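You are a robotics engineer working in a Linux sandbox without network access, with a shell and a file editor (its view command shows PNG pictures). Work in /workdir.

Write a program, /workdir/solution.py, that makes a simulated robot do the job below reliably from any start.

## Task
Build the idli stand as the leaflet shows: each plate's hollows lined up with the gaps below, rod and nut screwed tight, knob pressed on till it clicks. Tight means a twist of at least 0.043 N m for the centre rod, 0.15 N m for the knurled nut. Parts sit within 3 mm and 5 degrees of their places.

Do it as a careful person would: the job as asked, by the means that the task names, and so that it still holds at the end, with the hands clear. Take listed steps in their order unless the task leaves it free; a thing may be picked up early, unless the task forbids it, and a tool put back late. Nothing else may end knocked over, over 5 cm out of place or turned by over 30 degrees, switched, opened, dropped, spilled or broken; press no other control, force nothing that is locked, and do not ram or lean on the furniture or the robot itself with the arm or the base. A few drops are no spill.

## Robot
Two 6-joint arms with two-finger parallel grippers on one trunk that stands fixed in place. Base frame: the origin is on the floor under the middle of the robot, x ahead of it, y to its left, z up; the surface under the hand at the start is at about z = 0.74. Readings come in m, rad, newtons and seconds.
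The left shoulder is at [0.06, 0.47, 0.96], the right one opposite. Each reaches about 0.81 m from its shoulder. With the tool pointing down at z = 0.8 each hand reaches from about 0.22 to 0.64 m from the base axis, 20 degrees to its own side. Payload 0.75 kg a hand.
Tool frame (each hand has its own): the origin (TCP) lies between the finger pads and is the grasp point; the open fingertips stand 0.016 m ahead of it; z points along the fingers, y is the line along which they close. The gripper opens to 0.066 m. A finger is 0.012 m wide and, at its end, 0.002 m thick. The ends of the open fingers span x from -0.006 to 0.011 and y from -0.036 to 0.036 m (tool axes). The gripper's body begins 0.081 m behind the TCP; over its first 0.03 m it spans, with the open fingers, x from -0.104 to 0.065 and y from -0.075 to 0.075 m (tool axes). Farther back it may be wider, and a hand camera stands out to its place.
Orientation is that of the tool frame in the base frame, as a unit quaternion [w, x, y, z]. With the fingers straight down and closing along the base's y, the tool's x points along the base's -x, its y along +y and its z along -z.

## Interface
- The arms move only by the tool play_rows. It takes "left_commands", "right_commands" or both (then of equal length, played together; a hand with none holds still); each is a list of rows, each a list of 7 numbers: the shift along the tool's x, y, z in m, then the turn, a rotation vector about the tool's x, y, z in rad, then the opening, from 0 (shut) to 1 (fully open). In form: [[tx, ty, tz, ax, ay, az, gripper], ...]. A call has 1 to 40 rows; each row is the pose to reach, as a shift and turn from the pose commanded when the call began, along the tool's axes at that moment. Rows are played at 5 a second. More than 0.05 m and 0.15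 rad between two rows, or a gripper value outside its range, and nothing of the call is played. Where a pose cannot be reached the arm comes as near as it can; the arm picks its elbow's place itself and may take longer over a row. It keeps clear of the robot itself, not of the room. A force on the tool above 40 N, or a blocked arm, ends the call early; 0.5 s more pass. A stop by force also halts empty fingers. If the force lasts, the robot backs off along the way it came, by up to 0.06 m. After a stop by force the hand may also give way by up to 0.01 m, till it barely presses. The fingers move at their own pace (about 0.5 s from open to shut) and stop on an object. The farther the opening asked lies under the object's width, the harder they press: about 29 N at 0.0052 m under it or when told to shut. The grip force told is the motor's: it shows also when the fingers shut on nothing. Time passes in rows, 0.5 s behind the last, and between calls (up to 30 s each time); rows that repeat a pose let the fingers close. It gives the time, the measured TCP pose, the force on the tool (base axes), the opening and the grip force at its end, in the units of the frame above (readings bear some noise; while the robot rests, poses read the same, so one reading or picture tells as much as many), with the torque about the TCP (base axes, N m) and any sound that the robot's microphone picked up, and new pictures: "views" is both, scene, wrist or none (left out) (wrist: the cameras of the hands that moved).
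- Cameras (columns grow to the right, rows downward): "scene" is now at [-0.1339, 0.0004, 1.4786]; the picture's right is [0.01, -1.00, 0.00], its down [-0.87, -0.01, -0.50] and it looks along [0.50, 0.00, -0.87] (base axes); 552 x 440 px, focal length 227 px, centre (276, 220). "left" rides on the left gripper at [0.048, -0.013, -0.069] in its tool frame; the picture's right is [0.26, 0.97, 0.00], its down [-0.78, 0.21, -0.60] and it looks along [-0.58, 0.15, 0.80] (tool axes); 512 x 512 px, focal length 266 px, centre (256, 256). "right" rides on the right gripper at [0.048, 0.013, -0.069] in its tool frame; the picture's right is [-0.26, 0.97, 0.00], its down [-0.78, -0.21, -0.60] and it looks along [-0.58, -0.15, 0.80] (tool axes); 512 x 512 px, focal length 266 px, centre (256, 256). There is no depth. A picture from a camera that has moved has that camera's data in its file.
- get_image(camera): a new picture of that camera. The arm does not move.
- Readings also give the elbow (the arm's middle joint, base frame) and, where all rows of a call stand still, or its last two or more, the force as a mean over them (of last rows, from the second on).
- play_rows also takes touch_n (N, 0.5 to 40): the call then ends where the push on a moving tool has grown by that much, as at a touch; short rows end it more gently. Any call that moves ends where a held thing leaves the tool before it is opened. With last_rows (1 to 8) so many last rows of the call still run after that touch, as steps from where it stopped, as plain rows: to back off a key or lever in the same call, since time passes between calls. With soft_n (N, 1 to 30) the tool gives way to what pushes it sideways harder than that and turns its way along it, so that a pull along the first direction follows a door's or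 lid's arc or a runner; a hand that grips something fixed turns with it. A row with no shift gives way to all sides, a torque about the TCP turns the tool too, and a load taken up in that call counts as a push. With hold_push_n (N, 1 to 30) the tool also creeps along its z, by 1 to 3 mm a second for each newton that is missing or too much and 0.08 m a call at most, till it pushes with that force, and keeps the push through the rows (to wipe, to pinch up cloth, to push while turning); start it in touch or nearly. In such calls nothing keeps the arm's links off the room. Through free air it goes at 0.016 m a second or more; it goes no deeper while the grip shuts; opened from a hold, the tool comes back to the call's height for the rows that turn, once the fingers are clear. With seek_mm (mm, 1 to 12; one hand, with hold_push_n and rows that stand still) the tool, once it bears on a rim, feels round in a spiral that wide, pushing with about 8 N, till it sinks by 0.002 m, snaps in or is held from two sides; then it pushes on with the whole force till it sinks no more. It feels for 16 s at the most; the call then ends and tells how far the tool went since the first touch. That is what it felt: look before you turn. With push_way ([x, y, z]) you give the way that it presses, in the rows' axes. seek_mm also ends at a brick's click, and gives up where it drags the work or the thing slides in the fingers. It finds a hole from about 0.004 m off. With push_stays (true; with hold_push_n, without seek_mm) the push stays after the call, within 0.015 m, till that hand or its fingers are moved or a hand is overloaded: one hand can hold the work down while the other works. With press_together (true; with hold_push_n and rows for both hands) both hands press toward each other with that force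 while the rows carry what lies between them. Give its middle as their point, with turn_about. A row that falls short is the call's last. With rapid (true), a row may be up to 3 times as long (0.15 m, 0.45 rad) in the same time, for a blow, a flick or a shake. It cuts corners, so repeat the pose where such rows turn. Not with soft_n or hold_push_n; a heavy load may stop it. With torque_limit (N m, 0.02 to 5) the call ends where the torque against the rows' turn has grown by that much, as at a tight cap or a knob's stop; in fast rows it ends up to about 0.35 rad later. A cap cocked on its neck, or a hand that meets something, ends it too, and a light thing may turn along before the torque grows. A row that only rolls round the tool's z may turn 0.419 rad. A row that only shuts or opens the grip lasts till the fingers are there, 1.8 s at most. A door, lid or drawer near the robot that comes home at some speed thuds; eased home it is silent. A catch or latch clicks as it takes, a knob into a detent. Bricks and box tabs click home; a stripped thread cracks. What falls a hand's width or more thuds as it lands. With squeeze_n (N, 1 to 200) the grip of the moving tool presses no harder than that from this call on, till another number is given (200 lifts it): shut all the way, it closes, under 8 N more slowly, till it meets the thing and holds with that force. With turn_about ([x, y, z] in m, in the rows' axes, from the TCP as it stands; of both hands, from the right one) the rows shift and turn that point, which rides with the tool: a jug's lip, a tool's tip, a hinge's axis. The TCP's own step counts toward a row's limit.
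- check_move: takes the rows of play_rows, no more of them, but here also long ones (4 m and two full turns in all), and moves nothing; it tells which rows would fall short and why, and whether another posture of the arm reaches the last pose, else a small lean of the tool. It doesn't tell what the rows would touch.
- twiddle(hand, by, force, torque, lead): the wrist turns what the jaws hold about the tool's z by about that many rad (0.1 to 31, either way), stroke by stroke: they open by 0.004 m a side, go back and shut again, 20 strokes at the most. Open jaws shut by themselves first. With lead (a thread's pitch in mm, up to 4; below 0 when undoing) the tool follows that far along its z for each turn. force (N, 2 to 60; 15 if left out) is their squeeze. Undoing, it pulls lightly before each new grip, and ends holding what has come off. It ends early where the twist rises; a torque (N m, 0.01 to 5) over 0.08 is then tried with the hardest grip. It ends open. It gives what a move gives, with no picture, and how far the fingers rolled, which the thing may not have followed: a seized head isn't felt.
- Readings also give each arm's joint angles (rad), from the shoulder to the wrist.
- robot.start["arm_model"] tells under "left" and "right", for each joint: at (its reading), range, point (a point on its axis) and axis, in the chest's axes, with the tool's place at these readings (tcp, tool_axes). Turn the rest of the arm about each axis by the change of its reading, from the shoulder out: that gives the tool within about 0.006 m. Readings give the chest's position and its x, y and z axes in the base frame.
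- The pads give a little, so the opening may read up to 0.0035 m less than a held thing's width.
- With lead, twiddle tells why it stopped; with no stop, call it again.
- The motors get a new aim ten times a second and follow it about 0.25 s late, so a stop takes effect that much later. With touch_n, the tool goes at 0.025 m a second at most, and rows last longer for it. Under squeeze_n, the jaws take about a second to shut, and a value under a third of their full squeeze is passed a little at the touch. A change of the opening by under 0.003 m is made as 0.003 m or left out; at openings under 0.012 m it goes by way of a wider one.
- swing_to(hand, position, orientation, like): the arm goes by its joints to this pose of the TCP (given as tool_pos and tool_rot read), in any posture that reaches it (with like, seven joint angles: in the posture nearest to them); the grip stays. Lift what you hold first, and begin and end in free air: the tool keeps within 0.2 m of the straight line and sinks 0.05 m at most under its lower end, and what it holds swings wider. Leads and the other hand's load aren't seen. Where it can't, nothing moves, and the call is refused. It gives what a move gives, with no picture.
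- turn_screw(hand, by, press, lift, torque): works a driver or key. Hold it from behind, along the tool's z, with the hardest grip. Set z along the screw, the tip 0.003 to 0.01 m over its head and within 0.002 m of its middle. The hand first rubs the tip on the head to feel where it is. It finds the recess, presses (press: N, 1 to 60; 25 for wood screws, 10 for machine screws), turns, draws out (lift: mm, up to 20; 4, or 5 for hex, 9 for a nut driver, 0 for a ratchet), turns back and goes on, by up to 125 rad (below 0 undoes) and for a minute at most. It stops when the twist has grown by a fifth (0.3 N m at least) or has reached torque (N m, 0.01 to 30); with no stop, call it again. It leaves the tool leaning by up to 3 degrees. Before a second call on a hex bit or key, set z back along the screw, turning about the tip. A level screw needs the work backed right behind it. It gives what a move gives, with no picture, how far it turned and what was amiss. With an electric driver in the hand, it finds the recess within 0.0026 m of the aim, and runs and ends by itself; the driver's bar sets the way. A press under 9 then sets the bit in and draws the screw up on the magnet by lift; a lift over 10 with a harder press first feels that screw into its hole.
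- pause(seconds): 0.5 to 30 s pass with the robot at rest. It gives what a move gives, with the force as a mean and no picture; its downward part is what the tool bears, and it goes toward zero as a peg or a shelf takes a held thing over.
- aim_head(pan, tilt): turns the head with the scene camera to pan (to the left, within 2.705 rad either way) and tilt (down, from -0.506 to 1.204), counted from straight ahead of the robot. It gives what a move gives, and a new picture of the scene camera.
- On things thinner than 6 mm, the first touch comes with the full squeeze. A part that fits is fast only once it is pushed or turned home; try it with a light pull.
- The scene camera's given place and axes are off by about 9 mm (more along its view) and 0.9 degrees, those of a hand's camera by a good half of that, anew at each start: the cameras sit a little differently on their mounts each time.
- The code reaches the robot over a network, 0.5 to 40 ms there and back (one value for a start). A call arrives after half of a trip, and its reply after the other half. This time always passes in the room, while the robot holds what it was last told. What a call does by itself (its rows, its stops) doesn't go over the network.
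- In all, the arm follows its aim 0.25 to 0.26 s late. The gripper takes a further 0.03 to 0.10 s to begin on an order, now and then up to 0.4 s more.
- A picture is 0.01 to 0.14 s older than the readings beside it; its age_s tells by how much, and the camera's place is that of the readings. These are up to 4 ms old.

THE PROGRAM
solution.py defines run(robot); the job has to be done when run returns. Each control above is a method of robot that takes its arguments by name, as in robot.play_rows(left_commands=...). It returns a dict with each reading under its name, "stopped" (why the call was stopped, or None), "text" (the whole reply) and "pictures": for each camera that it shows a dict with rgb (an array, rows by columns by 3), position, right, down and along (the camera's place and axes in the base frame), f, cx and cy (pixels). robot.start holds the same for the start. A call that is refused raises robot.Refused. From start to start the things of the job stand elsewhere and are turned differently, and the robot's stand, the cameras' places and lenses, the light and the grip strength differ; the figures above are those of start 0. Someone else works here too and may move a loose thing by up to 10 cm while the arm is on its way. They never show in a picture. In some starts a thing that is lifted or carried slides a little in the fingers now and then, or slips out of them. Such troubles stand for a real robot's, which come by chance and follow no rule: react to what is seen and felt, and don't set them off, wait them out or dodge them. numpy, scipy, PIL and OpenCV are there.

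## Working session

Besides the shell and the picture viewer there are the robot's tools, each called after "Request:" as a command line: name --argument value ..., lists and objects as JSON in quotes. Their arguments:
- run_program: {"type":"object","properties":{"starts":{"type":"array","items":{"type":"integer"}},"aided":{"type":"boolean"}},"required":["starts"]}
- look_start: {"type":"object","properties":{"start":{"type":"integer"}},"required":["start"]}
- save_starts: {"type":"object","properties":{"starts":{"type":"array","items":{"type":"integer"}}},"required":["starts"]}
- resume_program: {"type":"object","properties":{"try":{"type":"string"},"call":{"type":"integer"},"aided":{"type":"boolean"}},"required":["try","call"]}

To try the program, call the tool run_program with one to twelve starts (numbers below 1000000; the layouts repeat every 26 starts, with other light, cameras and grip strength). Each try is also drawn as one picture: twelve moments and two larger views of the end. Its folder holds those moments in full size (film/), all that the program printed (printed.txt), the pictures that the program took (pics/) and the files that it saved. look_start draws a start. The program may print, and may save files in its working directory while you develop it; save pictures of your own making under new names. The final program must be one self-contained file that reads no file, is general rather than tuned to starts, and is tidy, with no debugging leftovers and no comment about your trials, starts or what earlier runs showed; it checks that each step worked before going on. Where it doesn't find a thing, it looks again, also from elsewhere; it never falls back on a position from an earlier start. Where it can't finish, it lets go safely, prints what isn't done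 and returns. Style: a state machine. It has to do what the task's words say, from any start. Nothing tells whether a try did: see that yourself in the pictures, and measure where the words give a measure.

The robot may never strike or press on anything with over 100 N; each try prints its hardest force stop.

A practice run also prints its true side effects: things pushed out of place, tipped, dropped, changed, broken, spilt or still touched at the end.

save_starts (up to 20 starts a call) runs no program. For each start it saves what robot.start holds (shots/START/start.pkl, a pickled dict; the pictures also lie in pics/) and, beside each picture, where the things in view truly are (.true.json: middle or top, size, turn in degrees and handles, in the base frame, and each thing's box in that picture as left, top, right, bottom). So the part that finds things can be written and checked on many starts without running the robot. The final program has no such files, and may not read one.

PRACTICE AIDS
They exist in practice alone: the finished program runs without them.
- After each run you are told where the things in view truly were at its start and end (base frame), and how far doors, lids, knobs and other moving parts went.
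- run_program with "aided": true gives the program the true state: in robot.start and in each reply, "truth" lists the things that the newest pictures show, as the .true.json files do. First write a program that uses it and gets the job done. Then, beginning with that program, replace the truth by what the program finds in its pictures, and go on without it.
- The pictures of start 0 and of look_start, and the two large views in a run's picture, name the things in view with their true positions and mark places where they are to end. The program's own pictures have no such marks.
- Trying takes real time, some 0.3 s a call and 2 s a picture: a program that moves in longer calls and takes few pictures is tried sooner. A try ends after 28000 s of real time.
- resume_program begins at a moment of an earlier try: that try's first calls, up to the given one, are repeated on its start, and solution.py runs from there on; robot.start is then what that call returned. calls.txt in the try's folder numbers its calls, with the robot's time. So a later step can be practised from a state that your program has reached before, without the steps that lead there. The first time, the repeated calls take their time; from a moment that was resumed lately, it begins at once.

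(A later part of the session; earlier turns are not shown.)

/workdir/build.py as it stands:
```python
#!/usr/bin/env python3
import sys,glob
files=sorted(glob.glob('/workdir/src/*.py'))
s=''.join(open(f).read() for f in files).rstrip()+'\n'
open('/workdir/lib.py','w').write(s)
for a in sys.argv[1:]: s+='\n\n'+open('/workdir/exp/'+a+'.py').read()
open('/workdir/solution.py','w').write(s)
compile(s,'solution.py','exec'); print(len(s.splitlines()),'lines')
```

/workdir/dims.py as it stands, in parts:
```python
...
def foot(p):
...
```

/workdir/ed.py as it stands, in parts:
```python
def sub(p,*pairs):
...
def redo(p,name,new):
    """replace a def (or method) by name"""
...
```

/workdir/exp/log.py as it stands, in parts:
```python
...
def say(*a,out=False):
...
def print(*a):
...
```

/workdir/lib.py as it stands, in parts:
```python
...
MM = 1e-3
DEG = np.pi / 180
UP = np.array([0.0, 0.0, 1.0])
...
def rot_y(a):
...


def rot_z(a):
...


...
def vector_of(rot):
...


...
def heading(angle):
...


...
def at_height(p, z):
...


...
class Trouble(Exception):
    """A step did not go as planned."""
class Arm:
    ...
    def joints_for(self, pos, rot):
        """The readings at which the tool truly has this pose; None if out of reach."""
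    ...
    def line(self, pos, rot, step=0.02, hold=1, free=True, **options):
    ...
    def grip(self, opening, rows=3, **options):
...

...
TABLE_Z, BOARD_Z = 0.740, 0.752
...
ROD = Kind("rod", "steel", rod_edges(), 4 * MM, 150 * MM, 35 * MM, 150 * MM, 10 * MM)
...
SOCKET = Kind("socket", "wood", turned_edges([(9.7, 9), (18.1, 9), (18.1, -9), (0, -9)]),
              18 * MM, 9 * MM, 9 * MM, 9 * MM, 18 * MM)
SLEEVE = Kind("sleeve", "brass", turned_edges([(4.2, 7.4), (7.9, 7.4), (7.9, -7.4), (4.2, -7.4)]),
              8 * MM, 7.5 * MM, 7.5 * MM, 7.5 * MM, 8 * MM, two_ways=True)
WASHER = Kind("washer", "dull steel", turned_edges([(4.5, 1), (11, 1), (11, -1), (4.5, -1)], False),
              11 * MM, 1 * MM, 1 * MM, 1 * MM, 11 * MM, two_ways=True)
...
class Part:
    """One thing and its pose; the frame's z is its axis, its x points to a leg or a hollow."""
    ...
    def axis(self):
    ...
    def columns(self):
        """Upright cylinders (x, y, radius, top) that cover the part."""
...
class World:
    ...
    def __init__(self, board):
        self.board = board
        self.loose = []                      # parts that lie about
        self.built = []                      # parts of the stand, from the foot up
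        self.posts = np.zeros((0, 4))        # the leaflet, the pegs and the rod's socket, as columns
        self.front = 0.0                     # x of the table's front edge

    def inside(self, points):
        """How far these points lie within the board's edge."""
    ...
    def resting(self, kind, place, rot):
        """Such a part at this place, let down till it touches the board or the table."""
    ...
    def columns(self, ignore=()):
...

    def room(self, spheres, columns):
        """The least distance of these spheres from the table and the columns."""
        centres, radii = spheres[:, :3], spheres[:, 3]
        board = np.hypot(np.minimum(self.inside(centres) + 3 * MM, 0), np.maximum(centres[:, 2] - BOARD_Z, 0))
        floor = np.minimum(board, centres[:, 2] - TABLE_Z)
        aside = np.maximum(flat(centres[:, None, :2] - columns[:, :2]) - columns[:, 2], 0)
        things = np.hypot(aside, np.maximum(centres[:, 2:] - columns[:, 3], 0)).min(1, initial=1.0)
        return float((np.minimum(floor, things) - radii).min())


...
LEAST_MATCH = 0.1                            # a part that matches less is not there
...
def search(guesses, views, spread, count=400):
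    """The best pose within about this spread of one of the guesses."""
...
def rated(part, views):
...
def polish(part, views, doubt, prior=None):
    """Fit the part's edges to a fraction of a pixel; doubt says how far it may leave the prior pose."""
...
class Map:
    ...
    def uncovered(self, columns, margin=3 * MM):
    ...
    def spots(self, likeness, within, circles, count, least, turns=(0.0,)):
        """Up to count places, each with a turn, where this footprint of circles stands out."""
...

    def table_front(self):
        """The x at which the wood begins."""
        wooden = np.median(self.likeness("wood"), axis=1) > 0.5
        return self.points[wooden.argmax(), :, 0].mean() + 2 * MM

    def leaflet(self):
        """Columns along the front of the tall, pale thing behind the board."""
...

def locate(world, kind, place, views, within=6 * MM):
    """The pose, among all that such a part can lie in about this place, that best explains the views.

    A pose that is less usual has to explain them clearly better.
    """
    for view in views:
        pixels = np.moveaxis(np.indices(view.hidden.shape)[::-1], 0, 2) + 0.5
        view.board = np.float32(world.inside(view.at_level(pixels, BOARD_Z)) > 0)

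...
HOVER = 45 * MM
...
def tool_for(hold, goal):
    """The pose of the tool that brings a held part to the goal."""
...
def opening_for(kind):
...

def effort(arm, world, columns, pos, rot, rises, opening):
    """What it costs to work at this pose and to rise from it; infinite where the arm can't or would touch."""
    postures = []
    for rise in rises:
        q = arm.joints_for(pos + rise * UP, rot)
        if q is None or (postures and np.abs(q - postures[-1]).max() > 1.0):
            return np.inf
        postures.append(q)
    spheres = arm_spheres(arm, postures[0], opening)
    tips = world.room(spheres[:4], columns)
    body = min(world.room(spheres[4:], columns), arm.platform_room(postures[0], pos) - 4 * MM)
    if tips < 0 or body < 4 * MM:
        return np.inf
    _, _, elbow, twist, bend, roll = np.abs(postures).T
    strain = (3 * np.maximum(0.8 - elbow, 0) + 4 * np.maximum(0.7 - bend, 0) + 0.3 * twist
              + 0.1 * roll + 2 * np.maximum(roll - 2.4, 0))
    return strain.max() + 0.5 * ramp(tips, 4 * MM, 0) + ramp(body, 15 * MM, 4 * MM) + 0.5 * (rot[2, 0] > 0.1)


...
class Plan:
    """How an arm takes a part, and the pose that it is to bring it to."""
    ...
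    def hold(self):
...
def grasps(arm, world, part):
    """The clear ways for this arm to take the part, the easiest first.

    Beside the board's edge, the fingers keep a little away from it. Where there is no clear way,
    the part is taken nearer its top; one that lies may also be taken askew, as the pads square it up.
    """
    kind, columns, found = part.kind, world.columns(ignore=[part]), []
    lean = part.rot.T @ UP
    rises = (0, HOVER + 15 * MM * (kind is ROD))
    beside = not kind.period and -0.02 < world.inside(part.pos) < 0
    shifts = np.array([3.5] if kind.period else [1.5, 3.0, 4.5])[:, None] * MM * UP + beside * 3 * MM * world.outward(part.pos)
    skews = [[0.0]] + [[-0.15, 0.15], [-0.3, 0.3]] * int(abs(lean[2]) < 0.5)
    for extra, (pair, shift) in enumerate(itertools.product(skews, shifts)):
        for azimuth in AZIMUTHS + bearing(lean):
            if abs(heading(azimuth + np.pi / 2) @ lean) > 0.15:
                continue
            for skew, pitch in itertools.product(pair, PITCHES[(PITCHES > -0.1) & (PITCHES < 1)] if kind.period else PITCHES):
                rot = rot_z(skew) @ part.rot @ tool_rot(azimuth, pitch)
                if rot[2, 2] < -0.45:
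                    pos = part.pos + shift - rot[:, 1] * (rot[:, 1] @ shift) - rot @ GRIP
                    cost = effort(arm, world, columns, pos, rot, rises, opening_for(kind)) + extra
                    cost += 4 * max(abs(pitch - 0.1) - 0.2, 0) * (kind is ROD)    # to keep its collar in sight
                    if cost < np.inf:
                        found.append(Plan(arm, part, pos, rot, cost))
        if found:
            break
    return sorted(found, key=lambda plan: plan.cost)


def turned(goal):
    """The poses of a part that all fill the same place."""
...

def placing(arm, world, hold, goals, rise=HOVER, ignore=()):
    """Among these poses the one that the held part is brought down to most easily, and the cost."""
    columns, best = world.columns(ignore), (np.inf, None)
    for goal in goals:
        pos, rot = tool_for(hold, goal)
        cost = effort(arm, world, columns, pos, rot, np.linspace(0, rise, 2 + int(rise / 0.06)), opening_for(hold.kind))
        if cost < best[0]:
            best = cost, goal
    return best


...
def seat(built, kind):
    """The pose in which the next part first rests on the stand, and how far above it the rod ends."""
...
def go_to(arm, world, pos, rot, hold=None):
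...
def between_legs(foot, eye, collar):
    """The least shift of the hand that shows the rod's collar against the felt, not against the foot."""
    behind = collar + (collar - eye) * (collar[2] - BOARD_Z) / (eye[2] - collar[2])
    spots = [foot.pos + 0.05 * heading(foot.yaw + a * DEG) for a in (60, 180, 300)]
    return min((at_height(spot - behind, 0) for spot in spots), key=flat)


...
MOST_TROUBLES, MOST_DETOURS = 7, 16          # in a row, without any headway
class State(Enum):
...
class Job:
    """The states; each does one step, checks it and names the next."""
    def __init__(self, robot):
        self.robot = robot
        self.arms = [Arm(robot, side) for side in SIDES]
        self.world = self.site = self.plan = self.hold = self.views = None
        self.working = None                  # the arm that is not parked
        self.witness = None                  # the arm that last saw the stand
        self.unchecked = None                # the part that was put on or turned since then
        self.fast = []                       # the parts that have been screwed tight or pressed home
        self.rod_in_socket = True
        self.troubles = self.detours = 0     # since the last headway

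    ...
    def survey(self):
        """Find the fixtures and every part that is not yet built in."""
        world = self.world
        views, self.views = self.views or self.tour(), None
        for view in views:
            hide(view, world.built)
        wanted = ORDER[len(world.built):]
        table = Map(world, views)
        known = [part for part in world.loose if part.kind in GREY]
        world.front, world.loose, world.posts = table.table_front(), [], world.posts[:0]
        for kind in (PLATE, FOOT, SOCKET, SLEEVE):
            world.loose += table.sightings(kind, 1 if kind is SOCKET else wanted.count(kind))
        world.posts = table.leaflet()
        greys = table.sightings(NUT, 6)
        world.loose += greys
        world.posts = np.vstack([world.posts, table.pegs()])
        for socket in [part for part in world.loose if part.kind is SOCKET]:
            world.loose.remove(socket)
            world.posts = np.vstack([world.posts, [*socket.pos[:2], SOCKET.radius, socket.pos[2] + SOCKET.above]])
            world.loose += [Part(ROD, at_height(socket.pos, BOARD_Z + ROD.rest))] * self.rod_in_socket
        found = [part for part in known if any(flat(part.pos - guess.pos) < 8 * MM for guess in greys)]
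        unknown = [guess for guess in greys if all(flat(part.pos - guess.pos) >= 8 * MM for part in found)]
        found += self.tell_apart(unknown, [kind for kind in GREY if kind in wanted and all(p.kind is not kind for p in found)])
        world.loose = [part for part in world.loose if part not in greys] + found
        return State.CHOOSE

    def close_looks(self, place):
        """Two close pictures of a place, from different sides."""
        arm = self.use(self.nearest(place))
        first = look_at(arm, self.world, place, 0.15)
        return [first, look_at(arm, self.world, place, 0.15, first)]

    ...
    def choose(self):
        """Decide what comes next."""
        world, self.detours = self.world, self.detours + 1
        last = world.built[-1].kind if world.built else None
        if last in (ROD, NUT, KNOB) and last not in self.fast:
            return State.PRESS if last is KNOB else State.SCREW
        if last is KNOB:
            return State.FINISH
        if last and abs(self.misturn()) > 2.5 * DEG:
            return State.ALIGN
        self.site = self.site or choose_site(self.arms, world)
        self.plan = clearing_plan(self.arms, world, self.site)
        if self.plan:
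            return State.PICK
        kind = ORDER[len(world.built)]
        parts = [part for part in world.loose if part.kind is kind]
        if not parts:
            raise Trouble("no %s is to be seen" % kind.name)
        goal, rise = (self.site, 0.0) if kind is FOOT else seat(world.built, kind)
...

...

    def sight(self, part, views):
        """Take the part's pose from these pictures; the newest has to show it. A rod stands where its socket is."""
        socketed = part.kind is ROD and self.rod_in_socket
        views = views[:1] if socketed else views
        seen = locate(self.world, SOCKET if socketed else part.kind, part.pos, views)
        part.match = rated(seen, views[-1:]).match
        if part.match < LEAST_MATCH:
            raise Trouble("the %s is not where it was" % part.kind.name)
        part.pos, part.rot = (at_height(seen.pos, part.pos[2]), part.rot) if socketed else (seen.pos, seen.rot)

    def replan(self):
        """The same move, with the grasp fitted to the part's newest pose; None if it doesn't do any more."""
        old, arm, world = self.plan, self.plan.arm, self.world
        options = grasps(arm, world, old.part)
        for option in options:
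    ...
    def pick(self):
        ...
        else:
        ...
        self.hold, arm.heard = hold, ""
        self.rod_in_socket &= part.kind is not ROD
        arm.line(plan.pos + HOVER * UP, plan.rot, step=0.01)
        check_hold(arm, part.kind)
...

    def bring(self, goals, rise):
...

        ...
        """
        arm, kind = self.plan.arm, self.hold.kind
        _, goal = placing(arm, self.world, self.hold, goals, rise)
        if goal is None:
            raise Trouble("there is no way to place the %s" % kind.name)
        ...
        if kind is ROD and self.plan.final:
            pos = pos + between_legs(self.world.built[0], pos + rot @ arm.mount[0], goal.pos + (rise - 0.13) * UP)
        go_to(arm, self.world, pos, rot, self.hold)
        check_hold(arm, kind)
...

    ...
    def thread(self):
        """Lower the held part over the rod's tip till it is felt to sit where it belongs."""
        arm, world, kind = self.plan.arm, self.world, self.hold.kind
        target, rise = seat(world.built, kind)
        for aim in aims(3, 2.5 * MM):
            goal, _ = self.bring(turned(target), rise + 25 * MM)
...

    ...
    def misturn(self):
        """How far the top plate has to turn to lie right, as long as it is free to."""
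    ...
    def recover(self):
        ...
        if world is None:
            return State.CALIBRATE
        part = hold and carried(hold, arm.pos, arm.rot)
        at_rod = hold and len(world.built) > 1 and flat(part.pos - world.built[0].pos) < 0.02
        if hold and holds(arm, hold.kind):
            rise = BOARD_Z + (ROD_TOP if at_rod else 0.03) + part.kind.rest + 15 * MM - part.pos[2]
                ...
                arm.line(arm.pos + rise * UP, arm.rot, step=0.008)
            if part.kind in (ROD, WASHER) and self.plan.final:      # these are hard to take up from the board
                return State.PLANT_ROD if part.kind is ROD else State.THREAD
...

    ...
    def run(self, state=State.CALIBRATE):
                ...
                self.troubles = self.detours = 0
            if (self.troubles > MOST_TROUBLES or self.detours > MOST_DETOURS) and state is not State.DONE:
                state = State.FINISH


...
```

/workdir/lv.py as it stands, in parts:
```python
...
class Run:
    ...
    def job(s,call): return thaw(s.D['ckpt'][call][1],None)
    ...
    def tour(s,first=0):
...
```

```bash
cd /workdir && cat > /tmp/p.py <<'EOF'
from ed import *
sub('50','''    """The least shift of the hand that shows the rod's collar against the felt, not against the foot."""''',
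'''    """The shifts of the hand that show the rod's collar against the felt, not against the foot, the least first."""''',
'''    return min((at_height(spot - behind, 0) for spot in spots), key=flat)''',
'''    return sorted((at_height(spot - behind, 0) for spot in spots), key=flat)''')
sub('45','''def effort(arm, world, columns, pos, rot, rises, opening):
    """What it costs to work at this pose and to rise from it; infinite where the arm can't or would touch."""''',
'''def effort(arm, world, columns, pos, rot, rises, opening, slack=0.0):
    """What it costs to work at this pose and to rise from it; infinite where the arm can't or would touch."""''',
'''    if tips < 0 or body < 4 * MM:''','''    if tips + slack < 0 or body + slack < 4 * MM:''',
'''def placing(arm, world, hold, goals, rise=HOVER, ignore=()):''','''def placing(arm, world, hold, goals, rise=HOVER, ignore=(), slack=0.0):''',
'''        cost = effort(arm, world, columns, pos, rot, np.linspace(0, rise, 2 + int(rise / 0.06)), opening_for(hold.kind))
''','''        rises = np.linspace(0, rise, 2 + int(rise / 0.06))
        cost = effort(arm, world, columns, pos, rot, rises, opening_for(hold.kind), slack)
''',
'''                    if cost < np.inf:
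                        found.append(Plan(arm, part, pos, rot, cost))''',
'''                    if cost < np.inf:
                        found.append(Plan(arm, part, pos, rot, cost + world.misgiving(pos, rot)))''')
sub('35','''        self.front = 0.0                     # x of the table's front edge
''','''        self.front = 0.0                     # x of the table's front edge
        self.mishaps = []                    # poses of grasps that went wrong
''','''    def room(self, spheres, columns):''','''    def misgiving(self, pos, rot):
        """How much a grasp is like those that went wrong."""
        return sum(max(2 - 2 * np.linalg.norm(vector_of(failed.T @ rot)), 0)
                   for place, failed in self.mishaps if np.linalg.norm(place - pos) < 0.03)

    def room(self, spheres, columns):''')
sub('60','''        arm, kind = self.plan.arm, self.hold.kind
        _, goal = placing(arm, self.world, self.hold, goals, rise)
''','''        arm, world, kind = self.plan.arm, self.world, self.hold.kind
        _, goal = placing(arm, world, self.hold, goals, rise, slack=2.5 * MM)
''','''            pos = pos + between_legs(self.world.built[0], pos + rot @ arm.mount[0], goal.pos + (rise - 0.13) * UP)
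        go_to(arm, self.world, pos, rot, self.hold)''',
'''            shifts = between_legs(world.built[0], pos + rot @ arm.mount[0], goal.pos + (rise - 0.13) * UP)
            pos = next((pos + shift for shift in shifts if arm.joints_for(pos + 1.2 * shift, rot) is not None), pos)
        go_to(arm, world, pos, rot, self.hold)''',
'''abs(self.misturn()) > 2.5 * DEG''','''abs(self.misturn()) > 2.0 * DEG''',
'''            return State.CALIBRATE
        part = hold''','''            return State.CALIBRATE
        if self.plan:
            world.mishaps.append((self.plan.pos, self.plan.rot))
        part = hold''',
'''            if part.kind in (ROD, WASHER) and self.plan.final:      # these are hard to take up from the board''',
'''            if part.kind in (ROD, WASHER) and self.plan.final and self.troubles < 5:    # hard to take up from the board''',
'''            if (self.troubles > MOST_TROUBLES or self.detours > MOST_DETOURS) and state is not State.DONE:
''','''            grace = 2 * (self.hold is not None)      # to put down what is held
            if (self.troubles > MOST_TROUBLES + grace or self.detours > MOST_DETOURS + grace) and state is not State.DONE:
''')
EOF
python3 /tmp/p.py 2>&1 || PYTHONPATH=/workdir python3 /tmp/p.py; ./build.py && cat > /tmp/t.py <<'EOF'
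from lv import *
R=Run('056_start75'); j=R.job(130); arm=j.plan.arm; w=j.world
_,goal=placing(arm,w,j.hold,turned(seat(w.built,ROD)[0]),HOVER,slack=2.5*MM)
pos,rot=tool_for(j.hold,goal); pos=pos+HOVER*UP
print(arm.side,pos,arm.joints_for(pos,rot))
for s in between_legs(w.built[0], pos + rot @ arm.mount[0], goal.pos + (HOVER - 0.13) * UP): print(s/MM,arm.joints_for(pos+s,rot),arm.joints_for(pos+1.2*s,rot))
R=Run('056_start44'); j=R.job(627); arm=j.plan.arm; w=j.world
t,rise=seat(w.built,SLEEVE)
for sl in (0,2.5,5,10): print(sl,placing(arm,w,j.hold,turned(t),rise+25*MM,slack=sl*MM)[0])
EOF
PYTHONPATH=/workdir python3 /tmp/t.py; grep -h -A1 -E "left the tool|is not in the fingers" runs/0[345]*/log.txt | grep '!!' | sed 's/c[0-9]* //' | sort | uniq -c | sort -rn | head -30
```

```text
2140 lines
      5   !! b3 PICK: the sleeve is not in the fingers
      3   !! b0 PICK: the left arm was stopped: stopped in row 6 (left hand): the held thing left the tool; the commanded pose is now the measured one
      2   !! b0 PICK: the left arm was stopped: stopped in row 5 (left hand): the held thing left the tool; the commanded pose is now the measured one
      1   !! b5 PICK: the sleeve is not in the fingers
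      1   !! b4 THREAD: the left arm was stopped: stopped in row 6 (left hand): the held thing left the tool; the commanded pose is now the measured one
      1   !! b2 SCREW: the rod is not in the fingers
      1   !! b2 SCREW: the right arm was stopped: stopped in row 14 (right hand): the held thing left the tool; the commanded pose is now the measured one
      1   !! b12 THREAD: the washer is not in the fingers
      1   !! b11 PICK: the right arm was stopped: stopped in row 5 (right hand): the held thing left the tool; the commanded pose is now the measured one
      1   !! b11 ALIGN: the right arm was stopped: stopped in row 3 (right hand): the held thing left the tool; the commanded pose is now the measured one
      1   !! b10 PICK: the right arm was stopped: stopped in row 6 (right hand): the held thing left the tool; the commanded pose is now the measured one
      1   !! b10 PICK: the left arm was stopped: stopped in row 6 (left hand): the held thing left the tool; the commanded pose is now the measured one
      1   !! b0 SET_DOWN: the right arm was stopped: stopped in row 7 (right hand): the held thing left the tool; the commanded pose is now the measured one
      1   !! b0 SET_DOWN: the right arm was stopped: stopped in row 4 (right hand): the held thing left the tool; the commanded pose is now the measured one
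      1   !! b0 SET_DOWN: the left arm was stopped: stopped in row 3 (left hand): the held thing left the tool; the commanded pose is now the measured oneTraceback (most recent call last):
  File "/tmp/t.py", line 1, in <module>
    from lv import *
  File "/workdir/lv.py", line 1, in <module>
    exec(open('/workdir/dv.py').read())
    ~~~~^^^^^^^^^^^^^^^^^^^^^^^^^^^^^^^
  File "<string>", line 1, in <module>
  File "<string>", line 9, in <module>
ModuleNotFoundError: No module named 'cv2'
```

Request:
resume_program --try "056_start75" --call 130 --aided true

```text
start 75: the program ran to its end; ended at 375 s after 24 calls; force stops 0; side effects: none; picture: runs/057_start75/film.png
truly, at the start (base frame, m): three-legged stand foot middle [0.361, -0.074, 0.766], turned 87.0 degrees; idli plate middle [0.575, 0.313, 0.764], turned -80.0 degrees; spacer sleeve middle [0.3, 0.191, 0.748], turned 89.0 degrees; idli plate middle [0.403, 0.307, 0.764], turned -15.0 degrees; spacer sleeve middle [0.4, 0.047, 0.759], turned -171.0 degrees; idli plate middle [0.521, 0.118, 0.764], turned -177.0 degrees; spacer sleeve middle [0.422, -0.214, 0.759], turned -103.0 degrees; idli plate middle [0.665, -0.38, 0.761], turned 180.0 degrees; spacer sleeve middle [0.463, -0.067, 0.759], turned -63.0 degrees; idli plate middle [0.37, -0.396, 0.764], turned -142.0 degrees; spacer sleeve middle [0.423, -0.166, 0.759], turned 87.0 degrees; wide washer middle [0.491, -0.173, 0.763], turned -90.0 degrees; centre rod middle [0.39, 0.087, 0.845], turned -90.0 degrees; knurled nut middle [0.528, 0.003, 0.758], turned 129.0 degrees; black lifting knob middle [0.553, -0.12, 0.765], turned 57.0 degrees; green work board middle [0.49, -0.038, 0.755], turned -90.0 degrees
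truly, at the end (base frame, m): three-legged stand foot middle [0.385, -0.077, 0.766], turned 88.0 degrees; idli plate middle [0.575, 0.313, 0.764], turned -80.0 degrees; spacer sleeve middle [0.3, 0.191, 0.748], turned 89.0 degrees; idli plate middle [0.403, 0.307, 0.764], turned -15.0 degrees; idli plate middle [0.521, 0.118, 0.764], turned -177.0 degrees; spacer sleeve middle [0.422, -0.214, 0.759], turned -103.0 degrees; idli plate middle [0.665, -0.38, 0.761], turned -180.0 degrees; spacer sleeve middle [0.493, -0.317, 0.759], turned -96.0 degrees; idli plate middle [0.37, -0.396, 0.764], turned -142.0 degrees; spacer sleeve middle [0.423, -0.166, 0.759], turned 87.0 degrees; wide washer middle [0.491, -0.173, 0.763], turned -90.0 degrees; centre rod middle [0.372, -0.077, 0.872], turned -78.0 degrees; knurled nut middle [0.528, 0.003, 0.758], turned 129.0 degrees; black lifting knob middle [0.573, -0.048, 0.765], turned 61.0 degrees; green work board middle [0.49, -0.038, 0.755], turned -90.0 degrees
END built 2 calls 154 pics 2 clock 375 cpu 3 mem 135
```

```bash
cd /workdir && cat > /tmp/t.py <<'EOF'
from lv import *
import time
for run in ['056_start75','056_start44','056_start74','056_start50','056_start51','056_start29','056_start30']:
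    R=Run(run); V=R.tour(); j=R[17].job; w=j.world
    rod=[p for p in w.loose if p.kind is ROD][0]
    out=[]
    for d in ([0,0,0],[0.05,0,0],[0,-0.06,0],[-0.04,0.04,0]):
        t=time.time(); g=Part(ROD,rod.pos+d); r=search([g],V,[0.004,0.004,0,0,0,0],100); out.append('%.2f/%.0f'%(r.match,r.score))
    # close views of the stand before and after planting
    S=[e for e in R.E if e['state'] in ('inspect','screw','pick')]
    o2=[]
    for e in R.E:
        if e['state'] in('inspect','screw') and len(o2)<4:
            v=R[e['n']]; b=v.job.world.built
            if len(b)>2: break
            g=seat(b[:1],ROD)[0]; r=search([g],[v],[0.003,0.003,0.006,0.02,0.02,0],200); o2.append('%s%d %.2f/%.0f'%(e['state'],len(b),r.match,r.score))
    print(run,out,'%.1fs'%(time.time()-t),o2)
EOF
OMP_NUM_THREADS=1 python3 - < /tmp/t.py
```

```text
056_start75 ['0.50/458', '-0.30/-281', '-0.08/-64', '-0.40/-364'] 4.8s ['inspect1 0.45/26']
056_start44 ['0.51/429', '-0.14/-138', '-0.28/-257', '-0.30/-210'] 6.0s ['inspect1 0.39/21', 'screw2 0.39/48', 'inspect2 0.25/18']
056_start74 ['0.47/480', '-0.36/-381', '-0.20/-185', '-0.27/-243'] 5.4s ['inspect1 0.49/27', 'screw2 0.28/36', 'inspect2 0.47/52']
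056_start50 ['0.33/275', '-0.40/-350', '-0.34/-263', '-0.35/-260'] 5.5s ['inspect1 0.15/2', 'screw2 0.36/19', 'inspect2 0.38/20']
056_start51 ['0.49/416', '-0.33/-279', '-0.20/-153', '-0.34/-242'] 6.2s ['inspect1 0.47/22', 'screw2 0.30/40', 'inspect2 0.37/19']
056_start29 ['0.45/349', '-0.41/-348', '-0.28/-209', '-0.34/-267'] 6.4s ['inspect1 -0.10/-30', 'screw2 0.38/44', 'inspect2 0.36/44']
056_start30 ['0.36/315', '-0.43/-377', '-0.17/-135', '-0.34/-286'] 5.9s ['inspect1 0.12/-2', 'screw2 0.32/35', 'inspect2 0.35/23']
```

```bash
cd /workdir && cat > /tmp/p.py <<'EOF'
from ed import *
sub('38','''    def table_front(self):''','''    def bars(self):
        """The poses in which the rod may lie, going by the long streaks of steel."""
        likeness = self.likeness("steel") * self.uncovered(self.world.columns(), 4 * MM)
        within = np.abs(self.points[..., 0] - self.world.board[0]) < 0.24
        streak = np.array([[x, 0, 6 * MM] for x in np.arange(-0.04, 0.041, 0.004)])
        return [self.world.resting(ROD, place + way * heading(turn), rot_z(turn) @ rot_y(np.sign(way) * 88 * DEG))
                for place, turn in self.spots(likeness, within, streak, 4, 0.08, np.arange(0, 180, 4) * DEG)
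                for way in np.arange(-0.1175, 0.12, 0.005)]

    def table_front(self):''',
'''def locate(world, kind''','''def rod_fit(guesses, views):
    """The rod as it lies on its side, about as one of the guesses does."""
    seen = search(guesses, views, [0.005, 0.005, 0.004, 0.07, 0.07, 0], 4000)
    return polish(seen, views, [0.003, 0.003, 0.002, 0.03, 0.03, 0])


def locate(world, kind''')
sub('60','''        self.rod_in_socket = True
''','','''        self.rod_in_socket &= part.kind is not ROD
''','','''        world.posts = table.leaflet()
        greys''','''        world.posts = table.leaflet()
        if ROD in wanted:
            self.find_rod(table, views)
        greys''','''            world.loose += [Part(ROD, at_height(socket.pos, BOARD_Z + ROD.rest))] * self.rod_in_socket
''','','''    def close_looks(self''','''    def find_rod(self, table, views):
        """The rod stands in its socket; if it has left the fingers, it may also stand in the foot or lie about."""
        world = self.world
        homes = [(Part(ROD, at_height(part.pos, BOARD_Z + ROD.rest)), world.loose) for part in world.loose if part.kind is SOCKET]
        homes += [(seat([foot], ROD)[0], world.built) for foot in world.built]
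        for rod, parts in homes:
            if search([rod], views, [0.005, 0.005, 0, 0, 0, 0], 100).match > LEAST_MATCH:
                parts.append(rod)
                return
        guesses = table.bars()
        world.loose += [rod for rod in [guesses and rod_fit(guesses, views)] if rod and rod.match > 0]

    def close_looks(self''')
redo('60','sight','''
    def sight(self, part, views):
        """Take the part's pose from these pictures; the newest has to show it. An upright rod is where its socket is."""
        socketed = part.kind is ROD and part.axis[2] > 0.9
        if socketed:
            views = views[:1]
            seen = locate(self.world, SOCKET, part.pos, views)
        else:
            seen = rod_fit([part], views) if part.kind is ROD else locate(self.world, part.kind, part.pos, views)
        part.match = rated(seen, views[-1:]).match
        if part.match < LEAST_MATCH:
            raise Trouble("the %s is not where it was" % part.kind.name)
        part.pos, part.rot = (at_height(seen.pos, part.pos[2]), part.rot) if socketed else (seen.pos, seen.rot)
''')
EOF
python3 - < /tmp/p.py
cat > exp/e2.py <<'EOF'
# drop the rod on purpose, once
DROPPED=[False]
_bring=Job.bring
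def bring2(j,goals,rise):
    if j.hold.kind is ROD and not DROPPED[0]:
        DROPPED[0]=True; a=j.plan.arm
        frac=[0.0,0.3,0.6][int(j.world.board[0]*1e5)%3]
        if frac: a.line(a.pos+frac*at_height(j.world.built[0].pos-a.pos,0),a.rot)
        say('DROP at',frac,a.pos/MM,out=True); a.grip(0.03); j.robot.pause(seconds=3); raise Trouble('dropped on purpose')
    return _bring(j,goals,rise)
Job.bring=bring2
STOP=lambda j,s: s=='screw' or j.troubles>3
EOF
./build.py log e2
```

```text
2287 lines
```

Request:
run_program --starts '[52,53,56,57,60,62]' --aided true

```text
start 52: the program ran to its end; ended at 560 s after 229 calls; force stops 0; side effects: none; picture: runs/058_start52/film.png
truly, at the start (base frame, m): three-legged stand foot middle [0.522, 0.0, 0.766], turned -90.0 degrees; idli plate middle [0.581, 0.35, 0.764], turned -80.0 degrees; spacer sleeve middle [0.439, 0.229, 0.759], turned 120.0 degrees; idli plate middle [0.387, 0.417, 0.762], turned -154.0 degrees; spacer sleeve middle [0.371, 0.175, 0.759], turned -36.0 degrees; idli plate middle [0.582, 0.167, 0.764], turned -172.0 degrees; spacer sleeve middle [0.343, -0.117, 0.759], turned -90.0 degrees; idli plate middle [0.667, -0.344, 0.762], turned -83.0 degrees; spacer sleeve middle [0.315, 0.06, 0.747], turned 15.0 degrees; idli plate middle [0.39, -0.419, 0.762], turned -24.0 degrees; spacer sleeve middle [0.367, -0.012, 0.759], turned -143.0 degrees; wide washer middle [0.495, -0.135, 0.763], turned -90.0 degrees; centre rod middle [0.395, 0.125, 0.845], turned -90.0 degrees; knurled nut middle [0.418, 0.025, 0.758], turned -167.0 degrees; black lifting knob middle [0.675, -0.134, 0.753], turned -150.0 degrees; green work board middle [0.495, 0.0, 0.755], turned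 -90.0 degrees
truly, at the end (base frame, m): three-legged stand foot middle [0.371, -0.099, 0.766], turned -32.0 degrees; idli plate middle [0.581, 0.35, 0.764], turned -80.0 degrees; idli plate middle [0.387, 0.418, 0.762], turned -153.0 degrees; idli plate middle [0.582, 0.167, 0.764], turned -172.0 degrees; spacer sleeve middle [0.475, -0.279, 0.759], turned -107.0 degrees; idli plate middle [0.666, -0.344, 0.762], turned -83.0 degrees; idli plate middle [0.39, -0.42, 0.762], turned -24.0 degrees; spacer sleeve middle [0.516, -0.36, 0.759], turned -177.0 degrees; wide washer middle [0.495, -0.135, 0.763], turned -90.0 degrees; centre rod middle [0.377, -0.088, 0.872], turned -138.0 degrees; knurled nut middle [0.418, 0.025, 0.758], turned -167.0 degrees; black lifting knob middle [0.675, -0.134, 0.753], turned -150.0 degrees; green work board middle [0.495, 0.0, 0.755], turned -90.0 degrees
DROP at 0.0 [392.  127.  958.7]
  !! c150 b1 PLANT_ROD: dropped on purpose
END built 2 calls 229 pics 56 clock 560 cpu 149 mem 246

start 53: the program ran to its end; ended at 856 s after 321 calls; force stops 0; side effects: idli rod is still touched; picture: runs/058_start53/film.png
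truly, at the start (base frame, m): three-legged stand foot middle [0.514, 0.028, 0.766], turned 179.0 degrees; idli plate middle [0.529, 0.4, 0.764], turned -80.0 degrees; spacer sleeve middle [0.316, 0.208, 0.759], turned -3.0 degrees; idli plate middle [0.357, 0.394, 0.764], turned -15.0 degrees; spacer sleeve middle [0.301, 0.123, 0.759], turned -98.0 degrees; idli plate middle [0.519, 0.225, 0.764], turned -50.0 degrees; spacer sleeve middle [0.4, -0.172, 0.759], turned 3.0 degrees; idli plate middle [0.568, -0.307, 0.764], turned -109.0 degrees; spacer sleeve middle [0.322, 0.074, 0.759], turned 135.0 degrees; idli plate middle [0.326, -0.38, 0.761], turned -146.0 degrees; spacer sleeve middle [0.338, 0.014, 0.759], turned -91.0 degrees; wide washer middle [0.447, -0.086, 0.763], turned -90.0 degrees; centre rod middle [0.345, 0.174, 0.845], turned -90.0 degrees; knurled nut middle [0.625, -0.114, 0.752], turned -57.0 degrees; black lifting knob middle [0.374, -0.08, 0.765], turned -37.0 degrees; green work board middle [0.446, 0.049, 0.755], turned -90.0 degrees
truly, at the end (base frame, m): three-legged stand foot middle [0.441, 0.106, 0.766], turned 168.0 degrees; idli plate middle [0.529, 0.4, 0.764], turned -80.0 degrees; idli plate middle [0.357, 0.394, 0.764], turned -15.0 degrees; idli plate middle [0.52, 0.225, 0.764], turned -50.0 degrees; idli plate middle [0.568, -0.306, 0.764], turned -109.0 degrees; idli plate middle [0.326, -0.38, 0.761], turned -145.0 degrees; centre rod middle [0.411, 0.109, 0.915], turned 136.0 degrees; green work board middle [0.446, 0.05, 0.755], turned -90.0 degrees; idli stand leaflet middle [0.787, 0.246, 0.873], turned -79.0 degrees
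  !! c69 b0 SET_DOWN: the right arm was stopped: stopped in row 5 (right hand): the held thing left the tool; the commanded pose is now the measured one
  !! c112 b0 PICK: the foot is not where it was
  !! c169 b0 SET_DOWN: the left arm was stopped: stopped in row 7 (left hand): the held thing left the tool; the commanded pose is now the measured one
DROP at 0.3 [369.7 149.6 957.9]
  !! c260 b1 PLANT_ROD: dropped on purpose
  !! c317 b1 PLANT_ROD: the stand is not where it was
  !! c319 b1 PLANT_ROD: the stand is not where it was
  !! c321 b1 PLANT_ROD: the stand is not where it was
END built 1 calls 321 pics 105 clock 856 cpu 255 mem 268

start 56: the program ran to its end; ended at 523 s after 207 calls; force stops 0; side effects: none; picture: runs/058_start56/film.png
truly, at the start (base frame, m): three-legged stand foot middle [0.461, -0.009, 0.766], turned 92.0 degrees; idli plate middle [0.531, 0.35, 0.764], turned -80.0 degrees; spacer sleeve middle [0.328, 0.068, 0.759], turned -39.0 degrees; idli plate middle [0.339, 0.423, 0.762], turned -88.0 degrees; spacer sleeve middle [0.377, -0.085, 0.759], turned 107.0 degrees; idli plate middle [0.52, 0.175, 0.764], turned -50.0 degrees; spacer sleeve middle [0.261, -0.208, 0.747], turned -180.0 degrees; idli plate middle [0.58, -0.413, 0.764], turned 127.0 degrees; spacer sleeve middle [0.308, -0.171, 0.759], turned -11.0 degrees; idli plate middle [0.334, -0.368, 0.764], turned 23.0 degrees; spacer sleeve middle [0.337, -0.072, 0.759], turned 147.0 degrees; wide washer middle [0.445, -0.135, 0.763], turned -90.0 degrees; centre rod middle [0.345, 0.125, 0.845], turned -90.0 degrees; knurled nut middle [0.402, -0.15, 0.758], turned 87.0 degrees; black lifting knob middle [0.566, -0.071, 0.765], turned -50.0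 degrees; green work board middle [0.445, 0.0, 0.755], turned -90.0 degrees
truly, at the end (base frame, m): three-legged stand foot middle [0.318, 0.086, 0.766], turned -153.0 degrees; idli plate middle [0.531, 0.35, 0.764], turned -80.0 degrees; spacer sleeve middle [0.407, 0.259, 0.759], turned 1.0 degrees; idli plate middle [0.339, 0.422, 0.762], turned -88.0 degrees; idli plate middle [0.52, 0.175, 0.764], turned -50.0 degrees; spacer sleeve middle [0.261, -0.208, 0.747], turned -180.0 degrees; idli plate middle [0.58, -0.413, 0.764], turned 127.0 degrees; idli plate middle [0.334, -0.368, 0.764], turned 23.0 degrees; spacer sleeve middle [0.337, -0.072, 0.759], turned 147.0 degrees; centre rod middle [0.324, 0.075, 0.872], turned -163.0 degrees; knurled nut middle [0.402, -0.15, 0.758], turned 87.0 degrees; black lifting knob middle [0.566, -0.071, 0.765], turned -50.0 degrees; green work board middle [0.445, 0.0, 0.755], turned -90.0 degrees
DROP at 0.0 [336.4 123.1 957.3]
  !! c132 b1 PLANT_ROD: dropped on purpose
END built 2 calls 207 pics 53 clock 523 cpu 144 mem 243

start 57: the program ran to its end; ended at 438 s after 162 calls; force stops 0; side effects: idli rod is still touched; picture: runs/058_start57/film.png
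truly, at the start (base frame, m): three-legged stand foot middle [0.522, 0.0, 0.766], turned -90.0 degrees; idli plate middle [0.581, 0.35, 0.764], turned -80.0 degrees; spacer sleeve middle [0.34, 0.187, 0.759], turned 167.0 degrees; idli plate middle [0.409, 0.345, 0.764], turned -15.0 degrees; spacer sleeve middle [0.444, -0.112, 0.759], turned -3.0 degrees; idli plate middle [0.57, 0.175, 0.764], turned -50.0 degrees; spacer sleeve middle [0.354, -0.219, 0.759], turned -42.0 degrees; idli plate middle [0.631, -0.293, 0.764], turned 26.0 degrees; spacer sleeve middle [0.45, -0.182, 0.759], turned -5.0 degrees; idli plate middle [0.409, -0.345, 0.764], turned -65.0 degrees; spacer sleeve middle [0.407, -0.041, 0.759], turned -14.0 degrees; wide washer middle [0.495, -0.135, 0.763], turned -90.0 degrees; centre rod middle [0.395, 0.125, 0.845], turned -90.0 degrees; knurled nut middle [0.338, -0.009, 0.758], turned -13.0 degrees; black lifting knob middle [0.552, -0.125, 0.765], turned -114.0 degrees; green work board middle [0.495, 0.0, 0.755], turned -90.0 degrees
truly, at the end (base frame, m): three-legged stand foot middle [0.403, 0.073, 0.766], turned -100.0 degrees; idli plate middle [0.581, 0.35, 0.764], turned -80.0 degrees; spacer sleeve middle [0.34, 0.187, 0.759], turned 167.0 degrees; idli plate middle [0.409, 0.345, 0.764], turned -15.0 degrees; spacer sleeve middle [0.444, -0.112, 0.759], turned -3.0 degrees; idli plate middle [0.57, 0.175, 0.764], turned -50.0 degrees; spacer sleeve middle [0.354, -0.219, 0.759], turned -42.0 degrees; idli plate middle [0.631, -0.293, 0.764], turned 26.0 degrees; idli plate middle [0.409, -0.345, 0.764], turned -65.0 degrees; spacer sleeve middle [0.407, -0.041, 0.759], turned -14.0 degrees; centre rod middle [0.398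, 0.092, 0.908], turned 98.0 degrees; knurled nut middle [0.338, -0.009, 0.758], turned -13.0 degrees; black lifting knob middle [0.552, -0.125, 0.765], turned -114.0 degrees; green work board middle [0.495, 0.0, 0.755], turned -90.0 degrees
DROP at 0.3 [400.1 108.1 954.8]
  !! c101 b1 PLANT_ROD: dropped on purpose
  !! c158 b1 PLANT_ROD: the stand is not where it was
  !! c160 b1 PLANT_ROD: the stand is not where it was
  !! c162 b1 PLANT_ROD: the stand is not where it was
END built 1 calls 162 pics 51 clock 438 cpu 157 mem 266

start 60: the program ran to its end; ended at 605 s after 224 calls; force stops 0; side effects: idli rod is still touched; picture: runs/058_start60/film.png
truly, at the start (base frame, m): three-legged stand foot middle [0.466, -0.089, 0.766], turned -6.0 degrees; idli plate middle [0.625, 0.277, 0.764], turned -80.0 degrees; spacer sleeve middle [0.351, 0.11, 0.748], turned 90.0 degrees; idli plate middle [0.453, 0.271, 0.764], turned -15.0 degrees; spacer sleeve middle [0.547, 0.1, 0.759], turned -138.0 degrees; idli plate middle [0.634, -0.075, 0.764], turned 93.0 degrees; spacer sleeve middle [0.406, -0.004, 0.759], turned 66.0 degrees; idli plate middle [0.665, -0.459, 0.764], turned 23.0 degrees; spacer sleeve middle [0.699, -0.231, 0.759], turned 127.0 degrees; idli plate middle [0.428, -0.456, 0.764], turned -64.0 degrees; spacer sleeve middle [0.653, -0.21, 0.759], turned -53.0 degrees; wide washer middle [0.54, -0.209, 0.763], turned -90.0 degrees; centre rod middle [0.44, 0.051, 0.845], turned -90.0 degrees; knurled nut middle [0.646, -0.316, 0.758], turned 120.0 degrees; black lifting knob middle [0.482, -0.322, 0.765], turned 95.0 degrees; green work board middle [0.54, -0.074, 0.755], turned -90.0 degrees
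truly, at the end (base frame, m): three-legged stand foot middle [0.415, -0.134, 0.766], turned -30.0 degrees; idli plate middle [0.625, 0.277, 0.764], turned -80.0 degrees; idli plate middle [0.453, 0.271, 0.764], turned -15.0 degrees; idli plate middle [0.634, -0.075, 0.764], turned 93.0 degrees; idli plate middle [0.665, -0.459, 0.764], turned 23.0 degrees; spacer sleeve middle [0.7, -0.231, 0.759], turned 127.0 degrees; idli plate middle [0.428, -0.456, 0.764], turned -64.0 degrees; spacer sleeve middle [0.653, -0.21, 0.759], turned -53.0 degrees; wide washer middle [0.54, -0.209, 0.763], turned -90.0 degrees; centre rod middle [0.414, -0.118, 0.903], turned 175.0 degrees; knurled nut middle [0.646, -0.316, 0.758], turned 120.0 degrees; black lifting knob middle [0.482, -0.322, 0.765], turned 95.0 degrees; green work board middle [0.54, -0.074, 0.755], turned -90.0 degrees
DROP at 0.6 [427.3 -52.4 957.4]
  !! c94 b1 PLANT_ROD: dropped on purpose
  !! c161 b1 CHOOSE: there is no way to bring the rod
  !! c222 b1 PLANT_ROD: the stand is not where it was
  !! c224 b1 PLANT_ROD: the stand is not where it was
END built 1 calls 224 pics 71 clock 604 cpu 223 mem 266

start 62: the program ran to its end; ended at 891 s after 324 calls; force stops 0; side effects: idli rod is still touched; picture: runs/058_start62/film.png
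truly, at the start (base frame, m): three-legged stand foot middle [0.483, 0.009, 0.766], turned 94.0 degrees; idli plate middle [0.519, 0.393, 0.764], turned -80.0 degrees; spacer sleeve middle [0.338, -0.004, 0.759], turned -112.0 degrees; idli plate middle [0.331, 0.479, 0.762], turned -103.0 degrees; spacer sleeve middle [0.267, 0.095, 0.759], turned 170.0 degrees; idli plate middle [0.508, 0.218, 0.764], turned -50.0 degrees; spacer sleeve middle [0.5, -0.11, 0.759], turned 24.0 degrees; idli plate middle [0.598, -0.269, 0.761], turned 69.0 degrees; spacer sleeve middle [0.347, 0.102, 0.759], turned -42.0 degrees; idli plate middle [0.328, -0.307, 0.764], turned 88.0 degrees; spacer sleeve middle [0.356, 0.031, 0.759], turned -112.0 degrees; wide washer middle [0.432, -0.092, 0.763], turned -90.0 degrees; centre rod middle [0.333, 0.169, 0.845], turned -90.0 degrees; knurled nut middle [0.368, -0.161, 0.758], turned -180.0 degrees; black lifting knob middle [0.586, 0.029, 0.765], turned -94.0 degrees; green work board middle [0.432, 0.043, 0.755], turned -90.0 degrees
truly, at the end (base frame, m): three-legged stand foot middle [0.398, 0.117, 0.766], turned 160.0 degrees; idli plate middle [0.519, 0.393, 0.764], turned -80.0 degrees; idli plate middle [0.331, 0.478, 0.762], turned -103.0 degrees; idli plate middle [0.508, 0.218, 0.764], turned -50.0 degrees; idli plate middle [0.598, -0.269, 0.761], turned 69.0 degrees; idli plate middle [0.328, -0.307, 0.764], turned 88.0 degrees; centre rod middle [0.406, 0.12, 0.902], turned -115.0 degrees; knurled nut middle [0.368, -0.161, 0.758], turned -180.0 degrees; green work board middle [0.432, 0.043, 0.755], turned -90.0 degrees
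DROP at 0.3 [354.7 147.6 957.5]
  !! c175 b1 PLANT_ROD: dropped on purpose
  !! c222 b1 CHOOSE: there is no way to bring the rod
  !! c268 b1 CHOOSE: there is no way to bring the rod
  !! c324 b1 PLANT_ROD: the stand is not where it was
END built 1 calls 324 pics 97 clock 892 cpu 335 mem 269
```

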